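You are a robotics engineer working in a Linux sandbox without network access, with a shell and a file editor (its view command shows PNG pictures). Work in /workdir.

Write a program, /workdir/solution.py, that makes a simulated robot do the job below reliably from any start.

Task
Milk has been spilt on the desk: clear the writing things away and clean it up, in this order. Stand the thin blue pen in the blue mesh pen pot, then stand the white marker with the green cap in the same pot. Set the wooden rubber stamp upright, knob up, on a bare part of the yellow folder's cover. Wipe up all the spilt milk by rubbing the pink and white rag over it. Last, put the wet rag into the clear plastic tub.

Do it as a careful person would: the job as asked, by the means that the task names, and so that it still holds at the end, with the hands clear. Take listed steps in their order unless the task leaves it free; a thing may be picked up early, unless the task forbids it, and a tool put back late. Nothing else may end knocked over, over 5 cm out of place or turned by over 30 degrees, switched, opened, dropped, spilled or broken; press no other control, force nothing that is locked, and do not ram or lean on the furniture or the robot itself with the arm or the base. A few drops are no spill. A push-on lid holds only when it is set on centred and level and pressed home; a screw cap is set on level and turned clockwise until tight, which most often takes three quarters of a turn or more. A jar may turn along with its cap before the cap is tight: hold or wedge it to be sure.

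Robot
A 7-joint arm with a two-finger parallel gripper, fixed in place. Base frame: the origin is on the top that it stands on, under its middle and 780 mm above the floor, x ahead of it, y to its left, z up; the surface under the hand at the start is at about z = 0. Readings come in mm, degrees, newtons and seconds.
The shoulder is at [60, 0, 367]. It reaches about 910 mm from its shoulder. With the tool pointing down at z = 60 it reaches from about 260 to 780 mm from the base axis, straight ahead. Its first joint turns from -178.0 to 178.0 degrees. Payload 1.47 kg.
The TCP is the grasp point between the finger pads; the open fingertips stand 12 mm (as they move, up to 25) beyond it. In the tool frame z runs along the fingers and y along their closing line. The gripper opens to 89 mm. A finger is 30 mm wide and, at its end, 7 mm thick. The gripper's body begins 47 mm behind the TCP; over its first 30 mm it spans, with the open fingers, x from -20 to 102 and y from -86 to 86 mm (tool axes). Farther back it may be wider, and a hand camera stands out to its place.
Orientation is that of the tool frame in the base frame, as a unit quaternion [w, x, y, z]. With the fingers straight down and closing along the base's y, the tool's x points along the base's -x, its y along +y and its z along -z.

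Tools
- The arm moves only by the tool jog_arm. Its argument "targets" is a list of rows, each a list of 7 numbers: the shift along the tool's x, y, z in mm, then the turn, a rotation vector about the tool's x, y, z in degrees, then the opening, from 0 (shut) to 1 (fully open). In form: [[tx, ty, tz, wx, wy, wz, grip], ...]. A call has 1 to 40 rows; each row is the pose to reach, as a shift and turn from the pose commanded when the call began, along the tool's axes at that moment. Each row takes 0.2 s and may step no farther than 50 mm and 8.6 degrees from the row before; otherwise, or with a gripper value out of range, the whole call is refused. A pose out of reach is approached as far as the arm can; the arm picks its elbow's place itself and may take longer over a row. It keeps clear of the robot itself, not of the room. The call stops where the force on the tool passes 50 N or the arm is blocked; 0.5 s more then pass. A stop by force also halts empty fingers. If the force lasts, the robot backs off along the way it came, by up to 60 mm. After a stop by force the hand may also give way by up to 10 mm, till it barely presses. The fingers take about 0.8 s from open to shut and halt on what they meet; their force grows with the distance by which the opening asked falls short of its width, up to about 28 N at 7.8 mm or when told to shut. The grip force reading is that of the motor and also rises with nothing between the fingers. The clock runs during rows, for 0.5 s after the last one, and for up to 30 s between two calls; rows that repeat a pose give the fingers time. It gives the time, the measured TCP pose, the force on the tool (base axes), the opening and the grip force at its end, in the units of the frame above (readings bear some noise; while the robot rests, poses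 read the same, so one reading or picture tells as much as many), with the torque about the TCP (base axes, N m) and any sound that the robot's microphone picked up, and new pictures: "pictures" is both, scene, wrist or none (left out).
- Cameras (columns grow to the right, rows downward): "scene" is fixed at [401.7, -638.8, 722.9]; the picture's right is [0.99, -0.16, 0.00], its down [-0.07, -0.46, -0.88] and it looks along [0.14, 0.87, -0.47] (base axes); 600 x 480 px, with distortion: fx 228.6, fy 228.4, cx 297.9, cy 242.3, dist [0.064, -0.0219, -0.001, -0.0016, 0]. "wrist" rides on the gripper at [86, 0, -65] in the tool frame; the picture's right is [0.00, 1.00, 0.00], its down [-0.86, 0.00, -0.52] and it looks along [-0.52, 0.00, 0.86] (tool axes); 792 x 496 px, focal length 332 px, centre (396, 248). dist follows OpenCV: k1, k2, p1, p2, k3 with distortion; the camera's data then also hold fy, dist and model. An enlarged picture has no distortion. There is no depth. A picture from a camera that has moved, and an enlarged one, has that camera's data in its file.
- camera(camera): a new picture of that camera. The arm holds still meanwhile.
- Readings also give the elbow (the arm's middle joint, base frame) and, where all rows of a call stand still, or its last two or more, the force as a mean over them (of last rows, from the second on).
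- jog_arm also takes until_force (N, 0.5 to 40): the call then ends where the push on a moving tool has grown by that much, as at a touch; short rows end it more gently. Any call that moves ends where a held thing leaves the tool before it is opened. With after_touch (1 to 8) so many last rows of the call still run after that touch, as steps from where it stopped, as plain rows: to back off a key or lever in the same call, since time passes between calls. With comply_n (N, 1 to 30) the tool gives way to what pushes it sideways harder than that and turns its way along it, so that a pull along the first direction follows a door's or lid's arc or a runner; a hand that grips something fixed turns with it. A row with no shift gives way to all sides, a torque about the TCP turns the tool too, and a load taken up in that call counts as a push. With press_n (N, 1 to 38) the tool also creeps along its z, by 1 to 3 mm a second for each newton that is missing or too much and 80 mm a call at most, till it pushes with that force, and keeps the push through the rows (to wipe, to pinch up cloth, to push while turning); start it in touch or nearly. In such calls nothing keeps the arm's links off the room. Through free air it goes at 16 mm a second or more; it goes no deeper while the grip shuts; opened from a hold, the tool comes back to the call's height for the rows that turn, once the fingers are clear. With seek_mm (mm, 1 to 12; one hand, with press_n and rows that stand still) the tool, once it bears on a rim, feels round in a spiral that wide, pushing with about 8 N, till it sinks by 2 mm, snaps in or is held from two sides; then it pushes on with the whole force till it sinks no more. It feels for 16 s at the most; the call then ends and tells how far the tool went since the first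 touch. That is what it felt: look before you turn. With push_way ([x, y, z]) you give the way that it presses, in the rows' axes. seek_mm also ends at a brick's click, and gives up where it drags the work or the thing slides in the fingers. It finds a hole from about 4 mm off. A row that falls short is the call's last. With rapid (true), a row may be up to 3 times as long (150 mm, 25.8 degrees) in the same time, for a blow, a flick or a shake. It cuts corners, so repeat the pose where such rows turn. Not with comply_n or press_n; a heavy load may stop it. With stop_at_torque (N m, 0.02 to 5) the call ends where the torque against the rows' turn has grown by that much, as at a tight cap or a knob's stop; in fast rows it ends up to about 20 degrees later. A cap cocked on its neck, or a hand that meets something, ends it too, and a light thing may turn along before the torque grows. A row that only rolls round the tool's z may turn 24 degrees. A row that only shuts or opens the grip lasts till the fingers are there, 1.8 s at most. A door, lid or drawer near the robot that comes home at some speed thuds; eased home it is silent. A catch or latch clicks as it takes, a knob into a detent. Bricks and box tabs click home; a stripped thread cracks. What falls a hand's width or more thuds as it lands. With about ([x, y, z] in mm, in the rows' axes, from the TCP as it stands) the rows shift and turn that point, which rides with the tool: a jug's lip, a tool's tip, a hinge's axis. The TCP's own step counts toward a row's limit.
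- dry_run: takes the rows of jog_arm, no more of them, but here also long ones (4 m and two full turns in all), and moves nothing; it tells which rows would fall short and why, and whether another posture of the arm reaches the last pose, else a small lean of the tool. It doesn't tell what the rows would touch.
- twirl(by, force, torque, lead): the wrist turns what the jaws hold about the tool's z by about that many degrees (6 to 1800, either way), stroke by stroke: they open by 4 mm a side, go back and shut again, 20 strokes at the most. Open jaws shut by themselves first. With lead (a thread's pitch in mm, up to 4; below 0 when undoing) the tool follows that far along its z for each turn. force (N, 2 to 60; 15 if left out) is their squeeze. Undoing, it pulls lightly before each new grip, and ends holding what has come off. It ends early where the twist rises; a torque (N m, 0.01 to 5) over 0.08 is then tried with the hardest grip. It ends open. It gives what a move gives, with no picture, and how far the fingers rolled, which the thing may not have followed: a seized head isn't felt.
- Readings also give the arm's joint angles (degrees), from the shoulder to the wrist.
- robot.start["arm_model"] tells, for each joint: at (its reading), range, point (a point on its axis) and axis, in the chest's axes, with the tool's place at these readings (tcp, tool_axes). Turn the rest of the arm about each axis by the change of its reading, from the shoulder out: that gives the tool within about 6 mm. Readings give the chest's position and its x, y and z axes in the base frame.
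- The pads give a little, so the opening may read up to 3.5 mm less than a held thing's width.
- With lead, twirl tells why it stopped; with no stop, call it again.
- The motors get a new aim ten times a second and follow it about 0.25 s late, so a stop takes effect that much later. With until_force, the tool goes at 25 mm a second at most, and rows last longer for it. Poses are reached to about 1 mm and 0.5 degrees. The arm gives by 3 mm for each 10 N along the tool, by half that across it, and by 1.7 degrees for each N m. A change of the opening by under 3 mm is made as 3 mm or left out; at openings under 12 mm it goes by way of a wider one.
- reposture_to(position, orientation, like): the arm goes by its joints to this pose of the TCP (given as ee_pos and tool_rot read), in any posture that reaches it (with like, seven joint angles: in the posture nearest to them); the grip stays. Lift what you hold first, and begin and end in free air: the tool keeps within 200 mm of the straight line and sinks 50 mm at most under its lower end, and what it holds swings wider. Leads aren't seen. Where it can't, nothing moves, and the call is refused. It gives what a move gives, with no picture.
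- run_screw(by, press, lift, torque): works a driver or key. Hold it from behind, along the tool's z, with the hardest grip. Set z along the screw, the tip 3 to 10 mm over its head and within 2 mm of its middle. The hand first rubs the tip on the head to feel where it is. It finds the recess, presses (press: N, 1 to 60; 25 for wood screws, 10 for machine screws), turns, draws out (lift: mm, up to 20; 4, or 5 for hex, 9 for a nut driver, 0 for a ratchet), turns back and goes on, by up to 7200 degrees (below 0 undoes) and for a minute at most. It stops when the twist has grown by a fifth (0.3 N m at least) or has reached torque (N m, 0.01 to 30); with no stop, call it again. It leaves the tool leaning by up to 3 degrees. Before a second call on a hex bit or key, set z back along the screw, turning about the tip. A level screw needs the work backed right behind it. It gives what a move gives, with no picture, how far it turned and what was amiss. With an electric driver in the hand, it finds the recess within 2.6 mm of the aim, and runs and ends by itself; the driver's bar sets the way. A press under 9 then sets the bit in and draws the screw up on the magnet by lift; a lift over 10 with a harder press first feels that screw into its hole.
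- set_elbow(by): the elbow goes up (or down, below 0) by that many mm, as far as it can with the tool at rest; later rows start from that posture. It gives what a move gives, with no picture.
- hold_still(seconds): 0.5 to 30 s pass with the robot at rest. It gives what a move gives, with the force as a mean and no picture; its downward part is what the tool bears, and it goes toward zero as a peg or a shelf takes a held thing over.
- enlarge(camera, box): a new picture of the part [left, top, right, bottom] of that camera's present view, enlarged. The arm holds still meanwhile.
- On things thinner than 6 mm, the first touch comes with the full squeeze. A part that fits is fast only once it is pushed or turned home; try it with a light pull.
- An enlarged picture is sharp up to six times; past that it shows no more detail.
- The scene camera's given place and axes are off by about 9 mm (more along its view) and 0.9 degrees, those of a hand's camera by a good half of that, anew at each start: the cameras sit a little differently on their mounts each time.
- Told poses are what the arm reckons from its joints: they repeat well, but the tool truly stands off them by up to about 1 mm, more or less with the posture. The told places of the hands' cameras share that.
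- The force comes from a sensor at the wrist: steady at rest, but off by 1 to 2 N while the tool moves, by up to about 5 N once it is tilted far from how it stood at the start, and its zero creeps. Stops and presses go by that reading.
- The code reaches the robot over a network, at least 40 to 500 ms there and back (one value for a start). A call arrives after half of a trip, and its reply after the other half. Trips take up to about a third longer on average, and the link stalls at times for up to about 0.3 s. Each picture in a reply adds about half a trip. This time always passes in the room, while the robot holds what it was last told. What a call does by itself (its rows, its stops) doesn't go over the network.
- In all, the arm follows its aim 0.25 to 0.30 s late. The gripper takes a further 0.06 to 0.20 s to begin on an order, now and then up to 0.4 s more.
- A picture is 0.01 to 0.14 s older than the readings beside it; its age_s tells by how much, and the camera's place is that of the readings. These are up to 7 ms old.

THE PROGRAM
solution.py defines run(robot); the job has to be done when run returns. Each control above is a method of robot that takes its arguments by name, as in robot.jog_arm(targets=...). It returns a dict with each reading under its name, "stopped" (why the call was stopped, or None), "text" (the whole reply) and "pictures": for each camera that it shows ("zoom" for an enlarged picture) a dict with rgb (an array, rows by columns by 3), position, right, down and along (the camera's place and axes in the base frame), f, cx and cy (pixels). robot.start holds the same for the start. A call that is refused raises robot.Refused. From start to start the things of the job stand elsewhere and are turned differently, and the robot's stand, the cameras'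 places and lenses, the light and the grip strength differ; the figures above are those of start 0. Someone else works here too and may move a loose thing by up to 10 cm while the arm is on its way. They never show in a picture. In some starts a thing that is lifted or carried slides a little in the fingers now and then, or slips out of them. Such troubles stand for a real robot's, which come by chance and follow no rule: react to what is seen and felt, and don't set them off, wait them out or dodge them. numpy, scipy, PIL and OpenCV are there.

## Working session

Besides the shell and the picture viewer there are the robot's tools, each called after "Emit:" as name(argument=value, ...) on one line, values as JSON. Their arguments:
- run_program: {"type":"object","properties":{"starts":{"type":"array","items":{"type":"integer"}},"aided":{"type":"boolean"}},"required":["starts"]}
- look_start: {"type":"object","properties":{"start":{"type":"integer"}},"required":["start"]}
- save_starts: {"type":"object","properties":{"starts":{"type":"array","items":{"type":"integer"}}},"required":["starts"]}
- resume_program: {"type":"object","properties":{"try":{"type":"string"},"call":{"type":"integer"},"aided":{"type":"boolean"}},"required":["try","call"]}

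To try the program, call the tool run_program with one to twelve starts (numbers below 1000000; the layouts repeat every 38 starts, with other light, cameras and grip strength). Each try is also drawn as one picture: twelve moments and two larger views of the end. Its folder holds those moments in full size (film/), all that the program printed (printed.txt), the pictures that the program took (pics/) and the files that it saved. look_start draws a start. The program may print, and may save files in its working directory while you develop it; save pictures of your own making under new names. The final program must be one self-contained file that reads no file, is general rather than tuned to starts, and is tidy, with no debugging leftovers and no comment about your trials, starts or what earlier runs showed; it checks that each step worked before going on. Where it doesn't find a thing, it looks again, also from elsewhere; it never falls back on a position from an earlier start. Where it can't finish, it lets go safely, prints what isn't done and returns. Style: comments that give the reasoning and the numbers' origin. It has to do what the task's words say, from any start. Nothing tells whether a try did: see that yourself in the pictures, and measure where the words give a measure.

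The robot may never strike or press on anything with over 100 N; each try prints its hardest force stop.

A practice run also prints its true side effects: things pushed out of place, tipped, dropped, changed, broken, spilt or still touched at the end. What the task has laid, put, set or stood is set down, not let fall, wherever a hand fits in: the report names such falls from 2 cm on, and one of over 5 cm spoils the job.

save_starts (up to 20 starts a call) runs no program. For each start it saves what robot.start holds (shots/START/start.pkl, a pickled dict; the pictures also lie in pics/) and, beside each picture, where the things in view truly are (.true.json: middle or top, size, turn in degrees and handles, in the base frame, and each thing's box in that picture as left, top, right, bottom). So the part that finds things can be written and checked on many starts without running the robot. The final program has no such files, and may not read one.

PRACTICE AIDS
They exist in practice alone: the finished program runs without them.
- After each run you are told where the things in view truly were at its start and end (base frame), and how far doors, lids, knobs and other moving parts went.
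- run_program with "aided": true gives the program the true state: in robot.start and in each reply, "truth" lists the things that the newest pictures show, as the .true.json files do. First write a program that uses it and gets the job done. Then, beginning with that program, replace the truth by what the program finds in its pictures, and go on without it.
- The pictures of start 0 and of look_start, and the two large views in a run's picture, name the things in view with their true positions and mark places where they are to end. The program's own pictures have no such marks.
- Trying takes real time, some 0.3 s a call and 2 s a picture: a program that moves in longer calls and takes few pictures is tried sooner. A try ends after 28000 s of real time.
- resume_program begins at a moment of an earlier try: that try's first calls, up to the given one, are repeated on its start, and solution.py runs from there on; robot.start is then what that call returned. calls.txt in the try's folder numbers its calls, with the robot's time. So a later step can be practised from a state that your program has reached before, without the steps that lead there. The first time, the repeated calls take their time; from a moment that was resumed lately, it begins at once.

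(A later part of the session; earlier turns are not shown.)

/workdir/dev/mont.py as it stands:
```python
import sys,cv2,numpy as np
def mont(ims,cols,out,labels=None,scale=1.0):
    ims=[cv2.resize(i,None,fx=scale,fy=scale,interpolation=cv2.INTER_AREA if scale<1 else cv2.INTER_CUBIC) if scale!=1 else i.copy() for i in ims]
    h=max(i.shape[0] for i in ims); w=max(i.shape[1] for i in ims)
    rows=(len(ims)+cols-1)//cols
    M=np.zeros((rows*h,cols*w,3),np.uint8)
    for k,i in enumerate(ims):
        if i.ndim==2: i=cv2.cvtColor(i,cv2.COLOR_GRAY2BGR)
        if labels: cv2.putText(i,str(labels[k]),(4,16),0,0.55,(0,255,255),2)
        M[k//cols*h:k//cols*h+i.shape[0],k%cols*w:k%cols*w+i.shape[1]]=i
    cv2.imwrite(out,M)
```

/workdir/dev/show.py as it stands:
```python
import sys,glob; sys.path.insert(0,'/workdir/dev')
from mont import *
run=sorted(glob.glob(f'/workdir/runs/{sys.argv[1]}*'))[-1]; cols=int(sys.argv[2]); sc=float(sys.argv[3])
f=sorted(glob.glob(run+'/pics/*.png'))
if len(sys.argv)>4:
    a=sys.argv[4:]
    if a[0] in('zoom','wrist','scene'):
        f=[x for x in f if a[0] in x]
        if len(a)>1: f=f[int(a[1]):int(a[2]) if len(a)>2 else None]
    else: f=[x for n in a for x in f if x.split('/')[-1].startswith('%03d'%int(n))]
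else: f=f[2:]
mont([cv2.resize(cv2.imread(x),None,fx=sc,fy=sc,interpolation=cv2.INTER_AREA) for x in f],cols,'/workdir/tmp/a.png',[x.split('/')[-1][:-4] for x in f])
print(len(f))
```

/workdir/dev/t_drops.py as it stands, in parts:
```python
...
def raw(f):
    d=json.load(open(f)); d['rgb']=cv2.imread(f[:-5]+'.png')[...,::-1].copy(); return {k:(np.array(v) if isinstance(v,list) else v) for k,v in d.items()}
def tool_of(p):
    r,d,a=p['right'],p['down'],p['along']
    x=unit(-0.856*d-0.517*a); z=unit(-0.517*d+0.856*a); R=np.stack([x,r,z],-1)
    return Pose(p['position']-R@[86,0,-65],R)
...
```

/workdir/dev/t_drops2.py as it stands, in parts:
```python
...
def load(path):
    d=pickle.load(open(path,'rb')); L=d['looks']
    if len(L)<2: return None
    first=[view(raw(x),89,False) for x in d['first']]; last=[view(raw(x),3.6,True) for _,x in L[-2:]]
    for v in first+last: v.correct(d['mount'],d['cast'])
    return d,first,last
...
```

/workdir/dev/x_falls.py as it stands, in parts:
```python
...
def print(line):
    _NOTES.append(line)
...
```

View /workdir/tmp/a1.png

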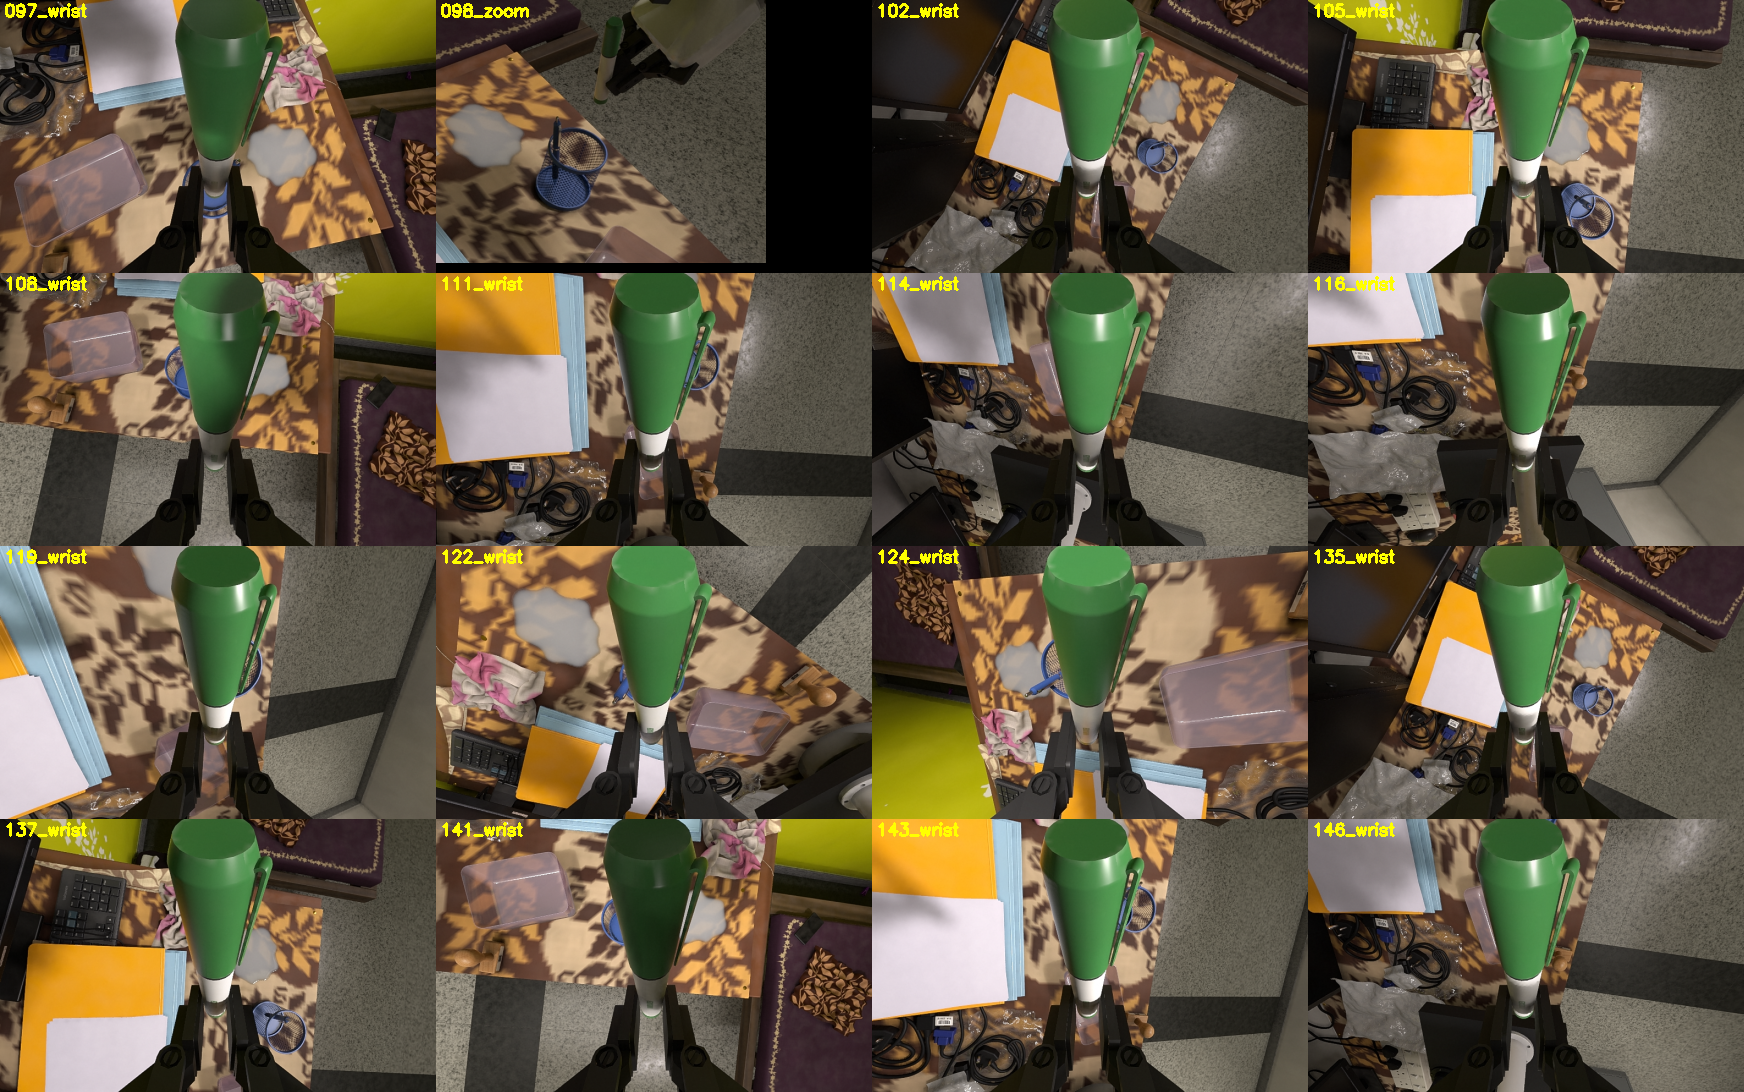

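```bash
cd /workdir && sed -n '/    def locate/,/^class Job/p' solution.py; sed -n '/    def review/,/    def [a-z_]*(self.*):$/p' solution.py | head -30;  sed -n '/    def search/,/    def map_top/p' solution.py
```

```text
    def locate(self, thing):
        """Seeks a thing in the survey, and from close by if its fit is weak; tells if it is found.

        One that isn't found may only be hidden, so its earlier place is still kept clear.
        """
        scene = self.scene
        earlier = scene.poses.get(thing)
        if scene.in_pot(thing):      # it stays there unless it shows elsewhere; another may hide it
            if scene.search(thing, scene.survey) and scene.in_pot(thing):
                scene.note(thing, earlier)      # from so far off, its lean is easily misjudged
            return True
        for _ in range(2):
            best = scene.best_fit(thing, scene.survey)
            if best.pose is None:
                break
            scene.note(thing, best.pose)
            if best.score > thing.sure + 0.1:
                return True
            closer = self.look_at(at_height(best.pose.pos, 30))
            scene.survey += closer
            if closer and scene.search(thing, closer):
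                return True
            if earlier is None:
                del scene.poses[thing]
            else:
                scene.note(thing, earlier)
        return False


# ----------------------------------------------------------------------------------
# The job
# ----------------------------------------------------------------------------------

DETOUR = 20.0      # the cost of laying a thing aside on its way


def by_block(grip):
    """Whether the held thing's axis runs along the closing line."""
    return abs(grip.rot[1, 2]) > 0.9


class Job:
    def review(self, point, with_hand=True):
        """Glances for whatever has been moved meanwhile, and returns the views.

        The fixed camera often shows what the fingers hide. If a survey has put a thing that
        seemed gone back at the same place, the survey is believed from then on.
        """
        scene, close = self.scene, [self.eyes.snap()] if with_hand else []
        fixed = self.eyes.watched(point)
        for thing, pose in list(scene.poses.items()):
            believed = thing in self.missed and length(self.missed[thing] - pose.pos) < 4
            if believed or thing in scene.lost or not scene.has_moved(thing, close, fixed):
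                continue
            if not (thing is POT and scene.follow_pot(close + fixed, fixed)):
                self.missed[thing] = pose.pos
                raise Trouble(f"the {thing.name} is no longer where it was")
        return close + fixed

    def need(self, *things):
    def search(self, thing, views):
        """Notes the thing's best fit in these views, if it is good enough; tells whether it is."""
        best = self.best_fit(thing, views)
        if best.score > thing.sure:
            self.note(thing, best.pose)
        return best.score > thing.sure

    def has_moved(self, thing, close, fixed):
        """Whether the hand's views miss a thing, or the fixed camera's show it changed.

        Shadows and glare change up to a quarter of its contrast, a shift by 6 mm over 0.4 of it.
        """
        if thing is FOLDER:
            return self.cover_has_moved(close + fixed)
        if self.in_pot(thing):
            return False
        pose, earlier = pick(self.poses[thing], None), self.earlier.get(thing, [])
        self.prepare(thing, close + fixed + earlier)
        model = STANDING if thing is MARKER and abs(pose.rot[0, 2, 2]) > 0.999 else thing
        if earlier and any(change_since(model, pose, view, earlier) > 0.35 for view in fixed):
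            return True
        return any(score(model, pose, [view]) < 0.25 * thing.sure
                   for view in close if share_in_view(model, pose, view) > 0.8)

    def follow_pot(self, views, fixed):
        """Finds the pot again at a glance; no other thing shows clearly enough for that."""
        self.earlier[POT] = fixed
        return self.search(POT, views)

    def note(self, thing, pose):
        """What stands in the pot moves with it."""
        if thing is POT:
            for stick in filter(self.in_pot, (PEN, MARKER)):
                self.poses[stick] = shifted(self.poses[stick], pose.pos - self.poses[POT].pos)
        self.poses[thing] = pose

    def seeds(self, thing, views, colour, height, size, count):
        """Likely places of a coloured part. Between surveys, things move by 100 mm at most."""
        allowed = self.chart.grown(self.top, 15) & self.in_range
        if thing in self.poses and views is not self.survey:
            allowed = allowed & (length(level(self.chart.points - self.poses[thing].pos)) < 180)
        values = np.zeros(allowed.shape, np.float32)
        values[allowed] = overlay(views, colour, self.chart.points[allowed] + height * UP)
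        return peaks(self.chart, values, size, count) + height * UP

    def fits(self, thing, views):
        """The best fit for each way in which the thing may rest."""
        starts = [pick(self.poses[thing], None)] if thing in self.poses else []
        if thing is POT:
            starts.append(spread(self.seeds(POT, views, "blue", 0, 70, 5), np.eye(3)[None]))
        elif thing is TUB:
            starts.append(spread(self.seeds(TUB, views, "lilac", 0, 110, 4), yaws(15, 180)))
        elif thing is STAMP:
            starts += self.stamp_starts(views)
        else:
            starts.append(spread(self.seeds(thing, views, thing.colour, thing.radius, 20, 25),
                                 yaws(10) @ turn([0, 1, 0], 90.0), thing.coloured))
        fits = [fit(thing, poses, views, SLIDING) for poses in starts if len(poses.pos)]
        if isinstance(thing, Stick) and not any(each.score > 0.7 for each in fits):
            if len(views) > 1:      # with more freedom, a fit has to score clearly better
                fits += [Fit(pose, value - 0.06) for pose, value in self.propped_fits(thing, views)]
            if len(views) > 2 and POT in self.poses:
                fits.append(fit_in_pot(thing, self.poses[POT], views))
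                fits += self.standing_fits(views) if thing is MARKER else []
        return fits

    def stamp_starts(self, views):
        """Upright or on its side, on the desk, in the tub or on the cover."""
        self.prepare(STAMP, views)
        folder, starts = self.poses[FOLDER], []
        # Upright, its knob shows best; on its side, any part from its block to its knob may.
        for rots, height, anchors in ((yaws(30, 180), STAMP.knob, STAMP.knob),
                                      (yaws(15) @ turn([1, 0, 0], 90.0), STAMP.radius,
                                       np.arange(STAMP.knob, 10, -8))):
            spots = self.seeds(STAMP, views, "raised wood", height, 28, 12)
            if TUB in self.poses:
                spots[TUB.beyond_rim(self.poses[TUB], spots) < 0] += TUB.floor * UP
            starts.append(spread(spots[self.inside_cover(spots) < 0], rots, anchors))
            spots = self.seeds(STAMP, views, "raised wood", height + folder.pos[2], 28, 12)
            spots = self.on_cover(spots[self.inside_cover(spots) > 0]) + height * UP
            starts.append(spread(spots, folder.rot @ rots, anchors))
        return starts

    def propped_fits(self, stick, views):
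        """A fit for a stick that lies on top of something, if there is one."""
        points = np.vstack([self.seeds(stick, views, stick.colour, z, 20, 10) for z in (20, 40)])
        pitches = turn([0, 1, 0], np.array([70.0, 90.0, 110.0]))
        starts = spread(points, (yaws(15)[:, None] @ pitches).reshape(-1, 3, 3), stick.coloured)
        fits = [fit(stick, starts, views, FLOATING, 2)] if len(points) else []
        return [each for each in fits if stick.ends(each.pose)[0][2] > -6]

    def standing_fits(self, views):
        """A fit for the marker standing on the desk, if it does.

        A lying marker's cap can score 0.45 too, and in the pot its top leans out by up to 45 mm.
        """
        tops = self.seeds(MARKER, views, "pale green", 2 * MARKER.half, 20, 4)
        starts = spread(tops - MARKER.half * UP, turn([0, 1, 0], np.array([0.0, 180.0])))
        fits = [fit(STANDING, starts, views, SLIDING[:2])] if len(tops) else []
        return [each for each in fits
                if each.score > 0.6 and length(level(each.pose.pos - self.poses[POT].pos)) > 60]

    def map_cover(self, views):
        """Fits the cover's slope, and maps how much bare room there is round each spot of it."""
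        found = folder_outline(views, cover_plane(views, self.poses[FOLDER]))
        if found is None:
            raise Trouble("the yellow folder can't be made out")
        self.poses[FOLDER] = found
        yellow = overlay(views, "yellow", self.on_cover(self.chart.points)) > 0.5
        self.bare = self.chart.depth(self.chart.closed(yellow, 5)).astype(np.float32)

    def cover_has_moved(self, views):
        """Whether the yellow is gone from a fifth of where it lay bare; low views can't tell."""
        views = [view for view in views if view.place[2] > 250]
        points = self.on_cover(self.chart.points[self.bare > 5])
        seen = sum(view.sample(view.clear, points) for view in views) > 0.99
        return np.mean(seen & (overlay(views, "yellow", points) < 0.3)) > 0.2

    def map_top(self, views):
```

```bash
cd /workdir && ls runs/064_start5124/pics | grep png | sed -n 76,150p | tr '\n' ' '; python dev/show.py 064_start5124 4 0.5 78 79 82 83 92 93 97 98 && cp tmp/a.png tmp/a1.png; sed -n '/    def measure_grip/,/    def [a-z_]*(self.*):$/p' solution.py;  sed -n '/    def routes/,/    def [a-z_]*(self.*):$/p' solution.py; sed -n '/    def straight_way/,/    def [a-z_]*(self.*):$/p' solution.py
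```

```text
191_wrist.png 193_wrist.png 194_zoom.png 196_wrist.png 198_wrist.png 199_zoom.png 201_wrist.png 204_wrist.png 206_wrist.png 208_wrist.png 210_wrist.png 212_wrist.png 216_wrist.png 217_zoom.png 231_wrist.png 233_wrist.png 234_zoom.png 237_wrist.png 239_wrist.png 240_zoom.png 242_wrist.png 244_wrist.png 245_zoom.png 250_wrist.png 251_zoom.png 253_wrist.png 254_zoom.png 263_wrist.png 264_zoom.png 267_wrist.png 268_zoom.png 296_zoom.png 302_wrist.png 304_wrist.png 306_wrist.png 310_wrist.png 311_zoom.png 313_wrist.png 314_zoom.png 323_wrist.png 324_zoom.png 327_wrist.png 328_zoom.png 338_zoom.png 343_wrist.png 345_wrist.png 347_wrist.png 349_wrist.png 352_wrist.png 353_zoom.png 357_wrist.png 358_zoom.png 360_wrist.png 361_zoom.png 363_wrist.png 364_zoom.png 369_wrist.png 370_zoom.png 376_wrist.png 377_zoom.png 387_wrist.png 388_zoom.png 400_wrist.png 402_wrist.png 403_zoom.png 406_wrist.png 407_zoom.png 411_zoom.png 416_wrist.png 418_wrist.png 421_wrist.png 423_wrist.png 425_wrist.png 426_zoom.png 428_wrist.png 8
    def measure_grip(self, views):
        """Sees whether the held thing has swung about the closing line, or slid in the pads."""
        thing, tool, grip = self.held, self.arm.pose, self.grip
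        if thing is RAG or by_block(grip):
            return
        views = [view.showing_load() for view in views]
        self.scene.prepare(thing, views)
        axis = grip.rot[:, 2]
        place = ((fingertip(0) - 8) * UP - grip.pos) @ axis
        pinched = grip.pos + place * axis

        def doubt(poses):
            """One view lacks depth. The axis stays in the pads, near its old slant or plumb."""
            local = compose(invert(tool), poses)
            seen_from_thing = apply(local.rot.mT, pinched - local.pos)
            hanging = angle_between(poses.rot[..., 2], math.copysign(1, place) * UP)
            change = np.abs(seen_from_thing[:, 2] - place) \
                + np.minimum(angle_between(local.rot[..., 2], axis), hanging)
            return 0.004 * change + 0.005 * length(level(seen_from_thing)) ** 2

        reach = 24 if thing is STAMP else 60
        swing, along = combinations(np.arange(-100.0, 101, 2), np.arange(-reach, reach + 1, 4))
        turns = turn([0, 1, 0], swing)
        starts = Pose(pinched + apply(turns, np.outer(along - place, axis)), turns @ grip.rot)
        found = fit(thing, compose(tool, starts), views,
                    freedoms([[2], [0.7], [2]] * tool.rot.T, [2 * tool.rot[:, 1]]), doubt=doubt)
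        # It has to beat the unchanged grip clearly, given the cameras' remaining error of 2 mm.
        now, errors = compose(tool, grip), np.stack(combinations(*[[-2, 0, 2]] * 3), -1)
        unchanged = score(thing, spread(now.pos + errors, now.rot[None]), views).max()
        if found.score > max(unchanged + 0.13, thing.sure - 0.15):
            self.hold(thing, compose(invert(tool), found.pose))

    # Pen, marker and stamp

    def cost_after(self, thing, plan, opening, destination):
    def routes(self, start, goal):
        """Pairs of corners by which to carry a thing, the straight way last.

        What is dropped may bounce and roll 100 mm, so it is kept at least that far from the edge.
        """
        depth, routes = self.chart.depth(self.top), []
        for margin in (150, 100):
            spots = self.chart.points[depth > margin]
            routes.append([spots[length(level(spots - end)).argmin()] for end in (start, goal)])
        return routes + [(start, goal)]

    def ground(self, thing):
    def straight_way(self, plan, rise, solids, routes):
        """A way on straight lines that takes the load to `rise` over a plan's pose, or None.

        It follows the first route that will do: up to its first corner, aslant if there is room,
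        and turning on the way to the second. It is no higher than it must be to pass everything
        by 18 mm.
        """
        start, goal = self.pose, shifted(plan.pose, rise * UP)
        enough = min(18, self.clearance(start, solids), self.clearance(goal, solids)) - 2
        heights = max(start.pos[2], goal.pos[2]) + np.arange(0, 160, 25)
        for (first, second), height, skip in itertools.product(routes, heights, (1, 0)):
            corners = start, Pose(first, start.rot), Pose(second, goal.rot), goal
            path = [Pose(at_height(pos, height), rot) for pos, rot in corners[skip:]] + [goal]
            if self.clearance(self.waypoints(path, 12), solids).min() >= enough \
                    and self.can_follow(path + [plan.pose], solids, 15):
                return path
        return None


class ImaginedArm(Arm):
    """The arm as it will stand once it has lifted a thing by a plan; only to reckon with."""
    pose = joints = width = None

    def __init__(self, plan, rise, thing, grip):
```

View /workdir/tmp/a1.png

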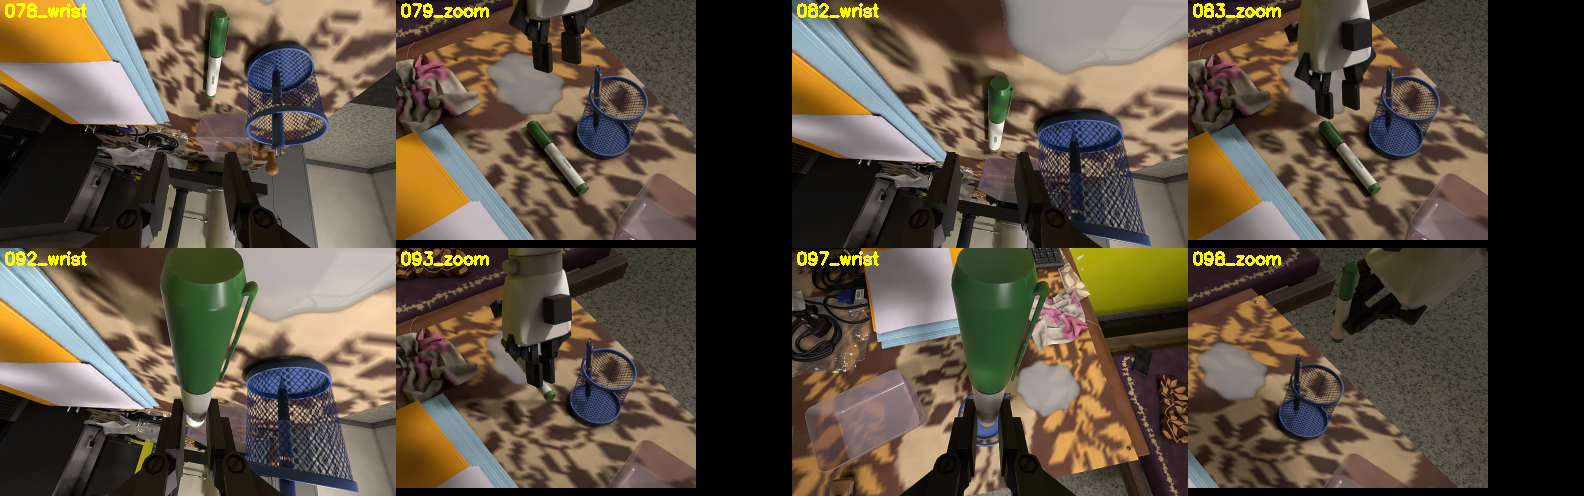

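```bash
cd /workdir; sed -n '/    def need(self/,/    def measure_grip/p' solution.py | head -75; python dev/show.py 064_start5124 4 0.45 216 217 231 234 250 251 263 268 && cp tmp/a.png tmp/a1.png; sed -n '170,215p' runs/064_start5124/calls.txt | awk '{printf "%s %s %s|", $1,$2,substr($4,1,3)}'
```

```text
    def need(self, *things):
        for thing in things:
            if thing in self.scene.lost:
                if self.eyes.misses > 2:      # the load may be what hides it
                    self.set_aside()
                raise Trouble(f"the {thing.name} is nowhere to be seen")
        if self.scene.milk is None:
            raise Trouble("no spilt milk is to be seen")

    def barred(self, pose, words):
        """Notes a pose that the hand has failed to get to, and gives the trouble to raise."""
        self.scene.barred.append(pose)
        return Trouble(words)

    # Holding

    def hold(self, thing, grip):
        """Notes what is held. Shutting has drawn its axis into the plane between the pads."""
        if not by_block(grip):
            grip = Pose(grip.pos * [1, 0, 1], frame(grip.rot[:, 2] * [1, 0, 1], grip.rot[:, 1]))
        self.held, self.grip, self.arm.load = thing, grip, carried(grip, thing.spheres)

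    def still_holds(self):
        """The pads give up to 3.5 mm, and a clip or a slanting hold adds a few."""
        return self.held.radius < self.arm.width < 2 * self.held.radius + 14

    def check_held(self):
        if not self.still_holds():
            raise Trouble(f"the {self.held.name} isn't in the fingers")

    def let_go(self, opening):
        self.arm.set_jaws(opening)
        self.held, self.misfits, self.arm.load, self.arm.limp = None, 0, NO_LOAD, False

    def measure_grip(self, views):
8
170 248.2 rep|171 248.3 cam|172 248.4 enl|173 251.8 rep|174 251.9 cam|175 254.3 rep|176 254.4 cam|177 256.5 rep|178 256.6 cam|179 257.8 rep|180 257.9 cam|181 259.4 rep|182 259.5 cam|183 261.2 rep|184 261.2 cam|185 268.6 dry|186 272.2 jog|187 272.3 cam|188 272.4 enl|189 274.9 jog|190 275.9 hol|191 281.2 jog|192 283.3 jog|193 284.4 hol|194 285.6 jog|195 287.4 jog|196 288.8 jog|197 288.9 dry|198 290.9 jog|199 291.8 jog|200 293.8 rep|201 293.8 cam|202 296.1 rep|203 296.2 cam|204 296.4 enl|205 300.3 rep|206 300.4 cam|207 304.4 rep|208 304.5 cam|209 304.6 enl|210 306.7 rep|211 306.8 cam|212 308.8 rep|213 308.8 cam|214 309.0 enl|215 320.0 jog|
```

View /workdir/tmp/a1.png

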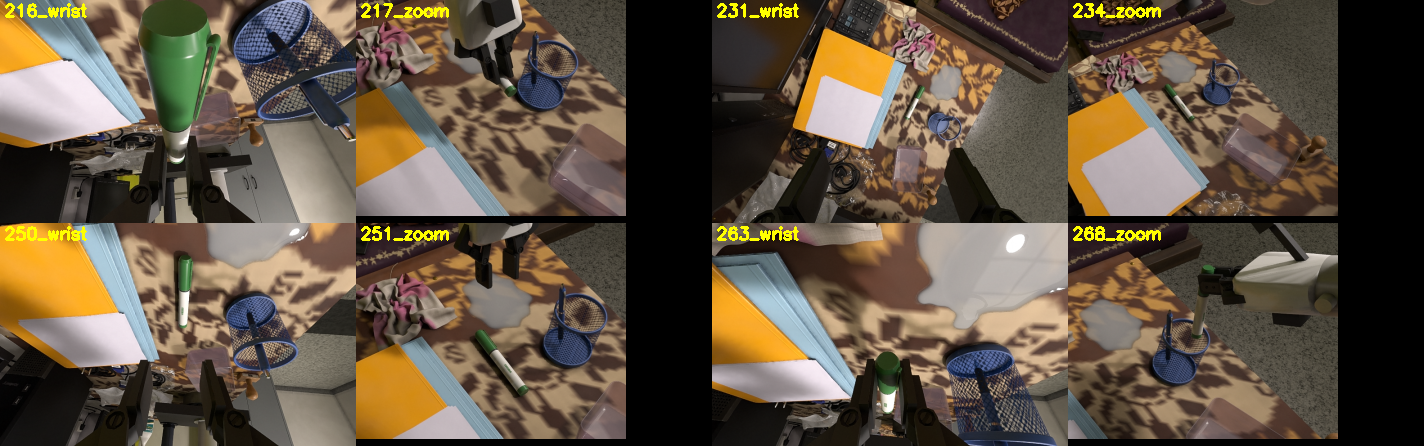

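```bash
cd /workdir && python - <<'E'
import sys; sys.path.insert(0,'dev')
from t_drops import *
for n in ('078','082','092'):
    t=tool_of(raw(f'runs/064_start5124/pics/{n}_wrist.json')); print(n,'tcp',t.pos.round(),'z',t.rot[:,2].round(2))
# where each extra survey began, by the pictures just before it
for s in (5122,5127,5128):
    W=sorted(glob.glob(f'runs/064_start{s}/pics/*wrist.json')); Z=[json.load(open(x))['position'][2] for x in W]
    print(s,[W[i][-14:-11] for i in range(2,len(W)) if Z[i]>580],[x[-14:-11] for x in W][:48])
E
```

```text
078 tcp [610.  92. 185.] z [-0.5   0.15 -0.85]
082 tcp [609.  92.  88.] z [-0.49  0.15 -0.86]
092 tcp [609.  93.  88.] z [-0.51  0.15 -0.85]
5122 [] ['000', '005', '007', '010', '014', '016', '020', '022', '029', '034', '045', '059', '061', '065', '067', '071', '073', '080', '084', '094', '105', '107', '110', '113', '116', '118', '124', '128', '138', '143', '176', '178', '180', '185', '188', '198', '202', '235', '237', '239', '243', '246', '256', '260', '285', '287', '289', '291']
5127 [] ['000', '004', '007', '009', '013', '015', '019', '021', '027', '031', '041', '047', '084', '086', '088', '093', '097', '111', '113', '116', '119', '122', '124', '130', '133', '140', '142', '146', '148', '151', '153', '159', '162', '172', '177', '217', '219', '221', '225', '229', '239', '243', '277', '279', '281', '284', '286', '291']
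5128 [] ['000', '005', '007', '010', '013', '016', '019', '022', '028', '032', '043', '048', '093', '095', '097', '102', '106', '116', '124', '126', '130', '132', '135', '137', '144', '147', '158', '163', '201', '203', '206', '210', '213', '223', '227', '262', '264', '266', '269', '271', '276', '279', '282', '288', '297', '307', '320', '322']
```

```bash
cd /workdir && python - <<'E'
import sys,glob,cv2; sys.path.insert(0,'dev')
from mont import *
ims=[];names=[]
for s,ns in ((5122,(45,65,94,110)),(5127,(97,116,159,162)),(5128,(10,48,116,130))):
    for n in ns:
        f=glob.glob(f'runs/064_start{s}/pics/{n:03d}_wrist.png')[0]
        ims.append(cv2.resize(cv2.imread(f),None,fx=.52,fy=.52,interpolation=cv2.INTER_AREA)); names.append(f'{s} {n}')
mont(ims,4,'tmp/a.png',names)
E
md5sum solution.py bak/solution_v11.py runs/064_start5131/solution.py; grep -n "open(\|pickle\|imwrite\|truth\|import " solution.py
```

```text
b6baedac000bf41f25ba5fa4f85437f7  solution.py
b6baedac000bf41f25ba5fa4f85437f7  bak/solution_v11.py
b6baedac000bf41f25ba5fa4f85437f7  runs/064_start5131/solution.py
8:import copy
9:import functools
10:import itertools
11:import math
12:from collections import namedtuple
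14:import cv2
15:import numpy as np
16:from scipy import ndimage, optimize
17:from scipy.spatial.transform import Rotation
```

View /workdir/tmp/a.png

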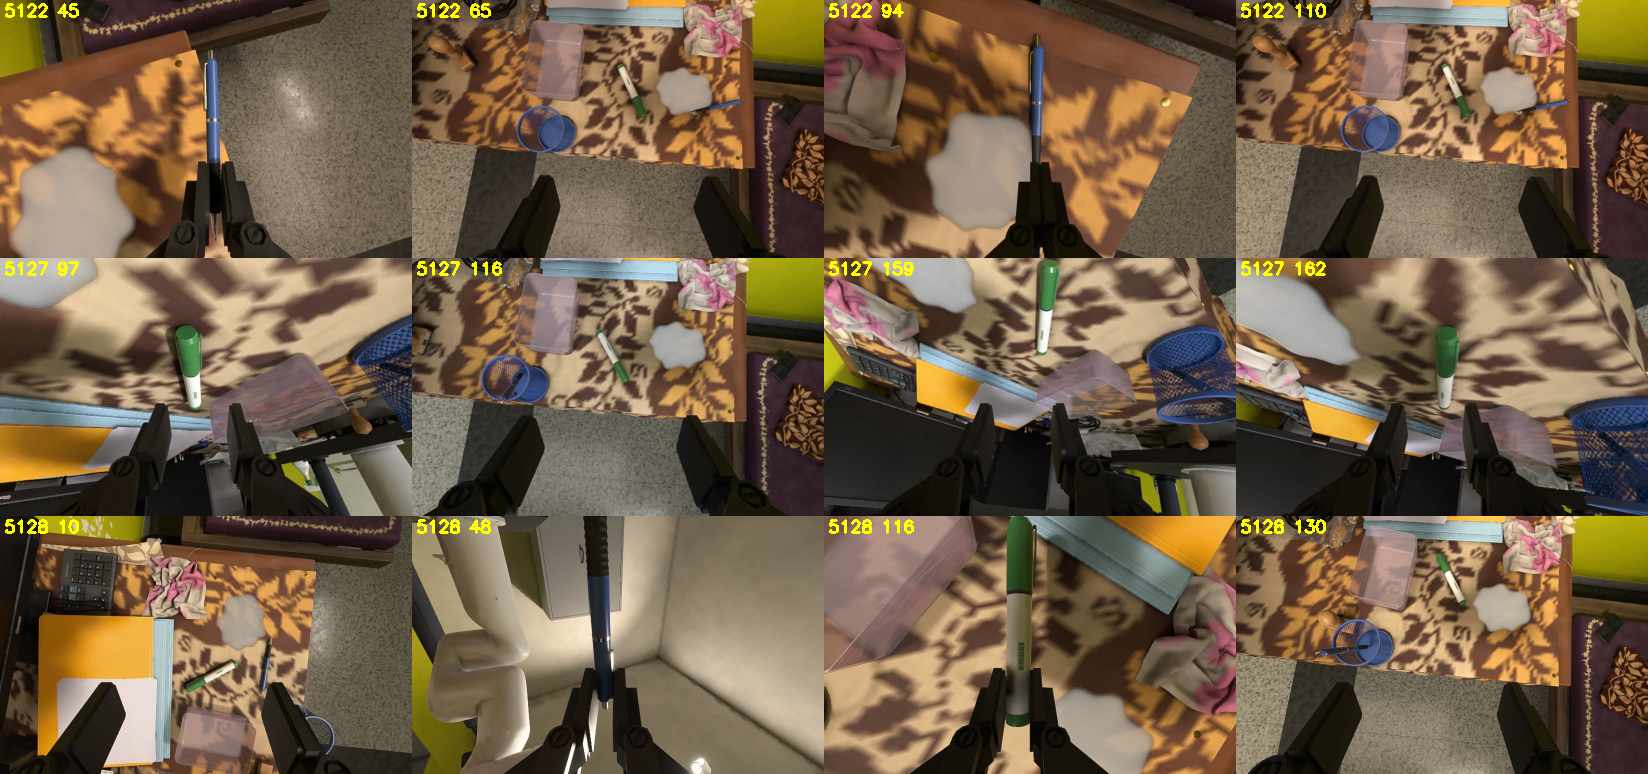

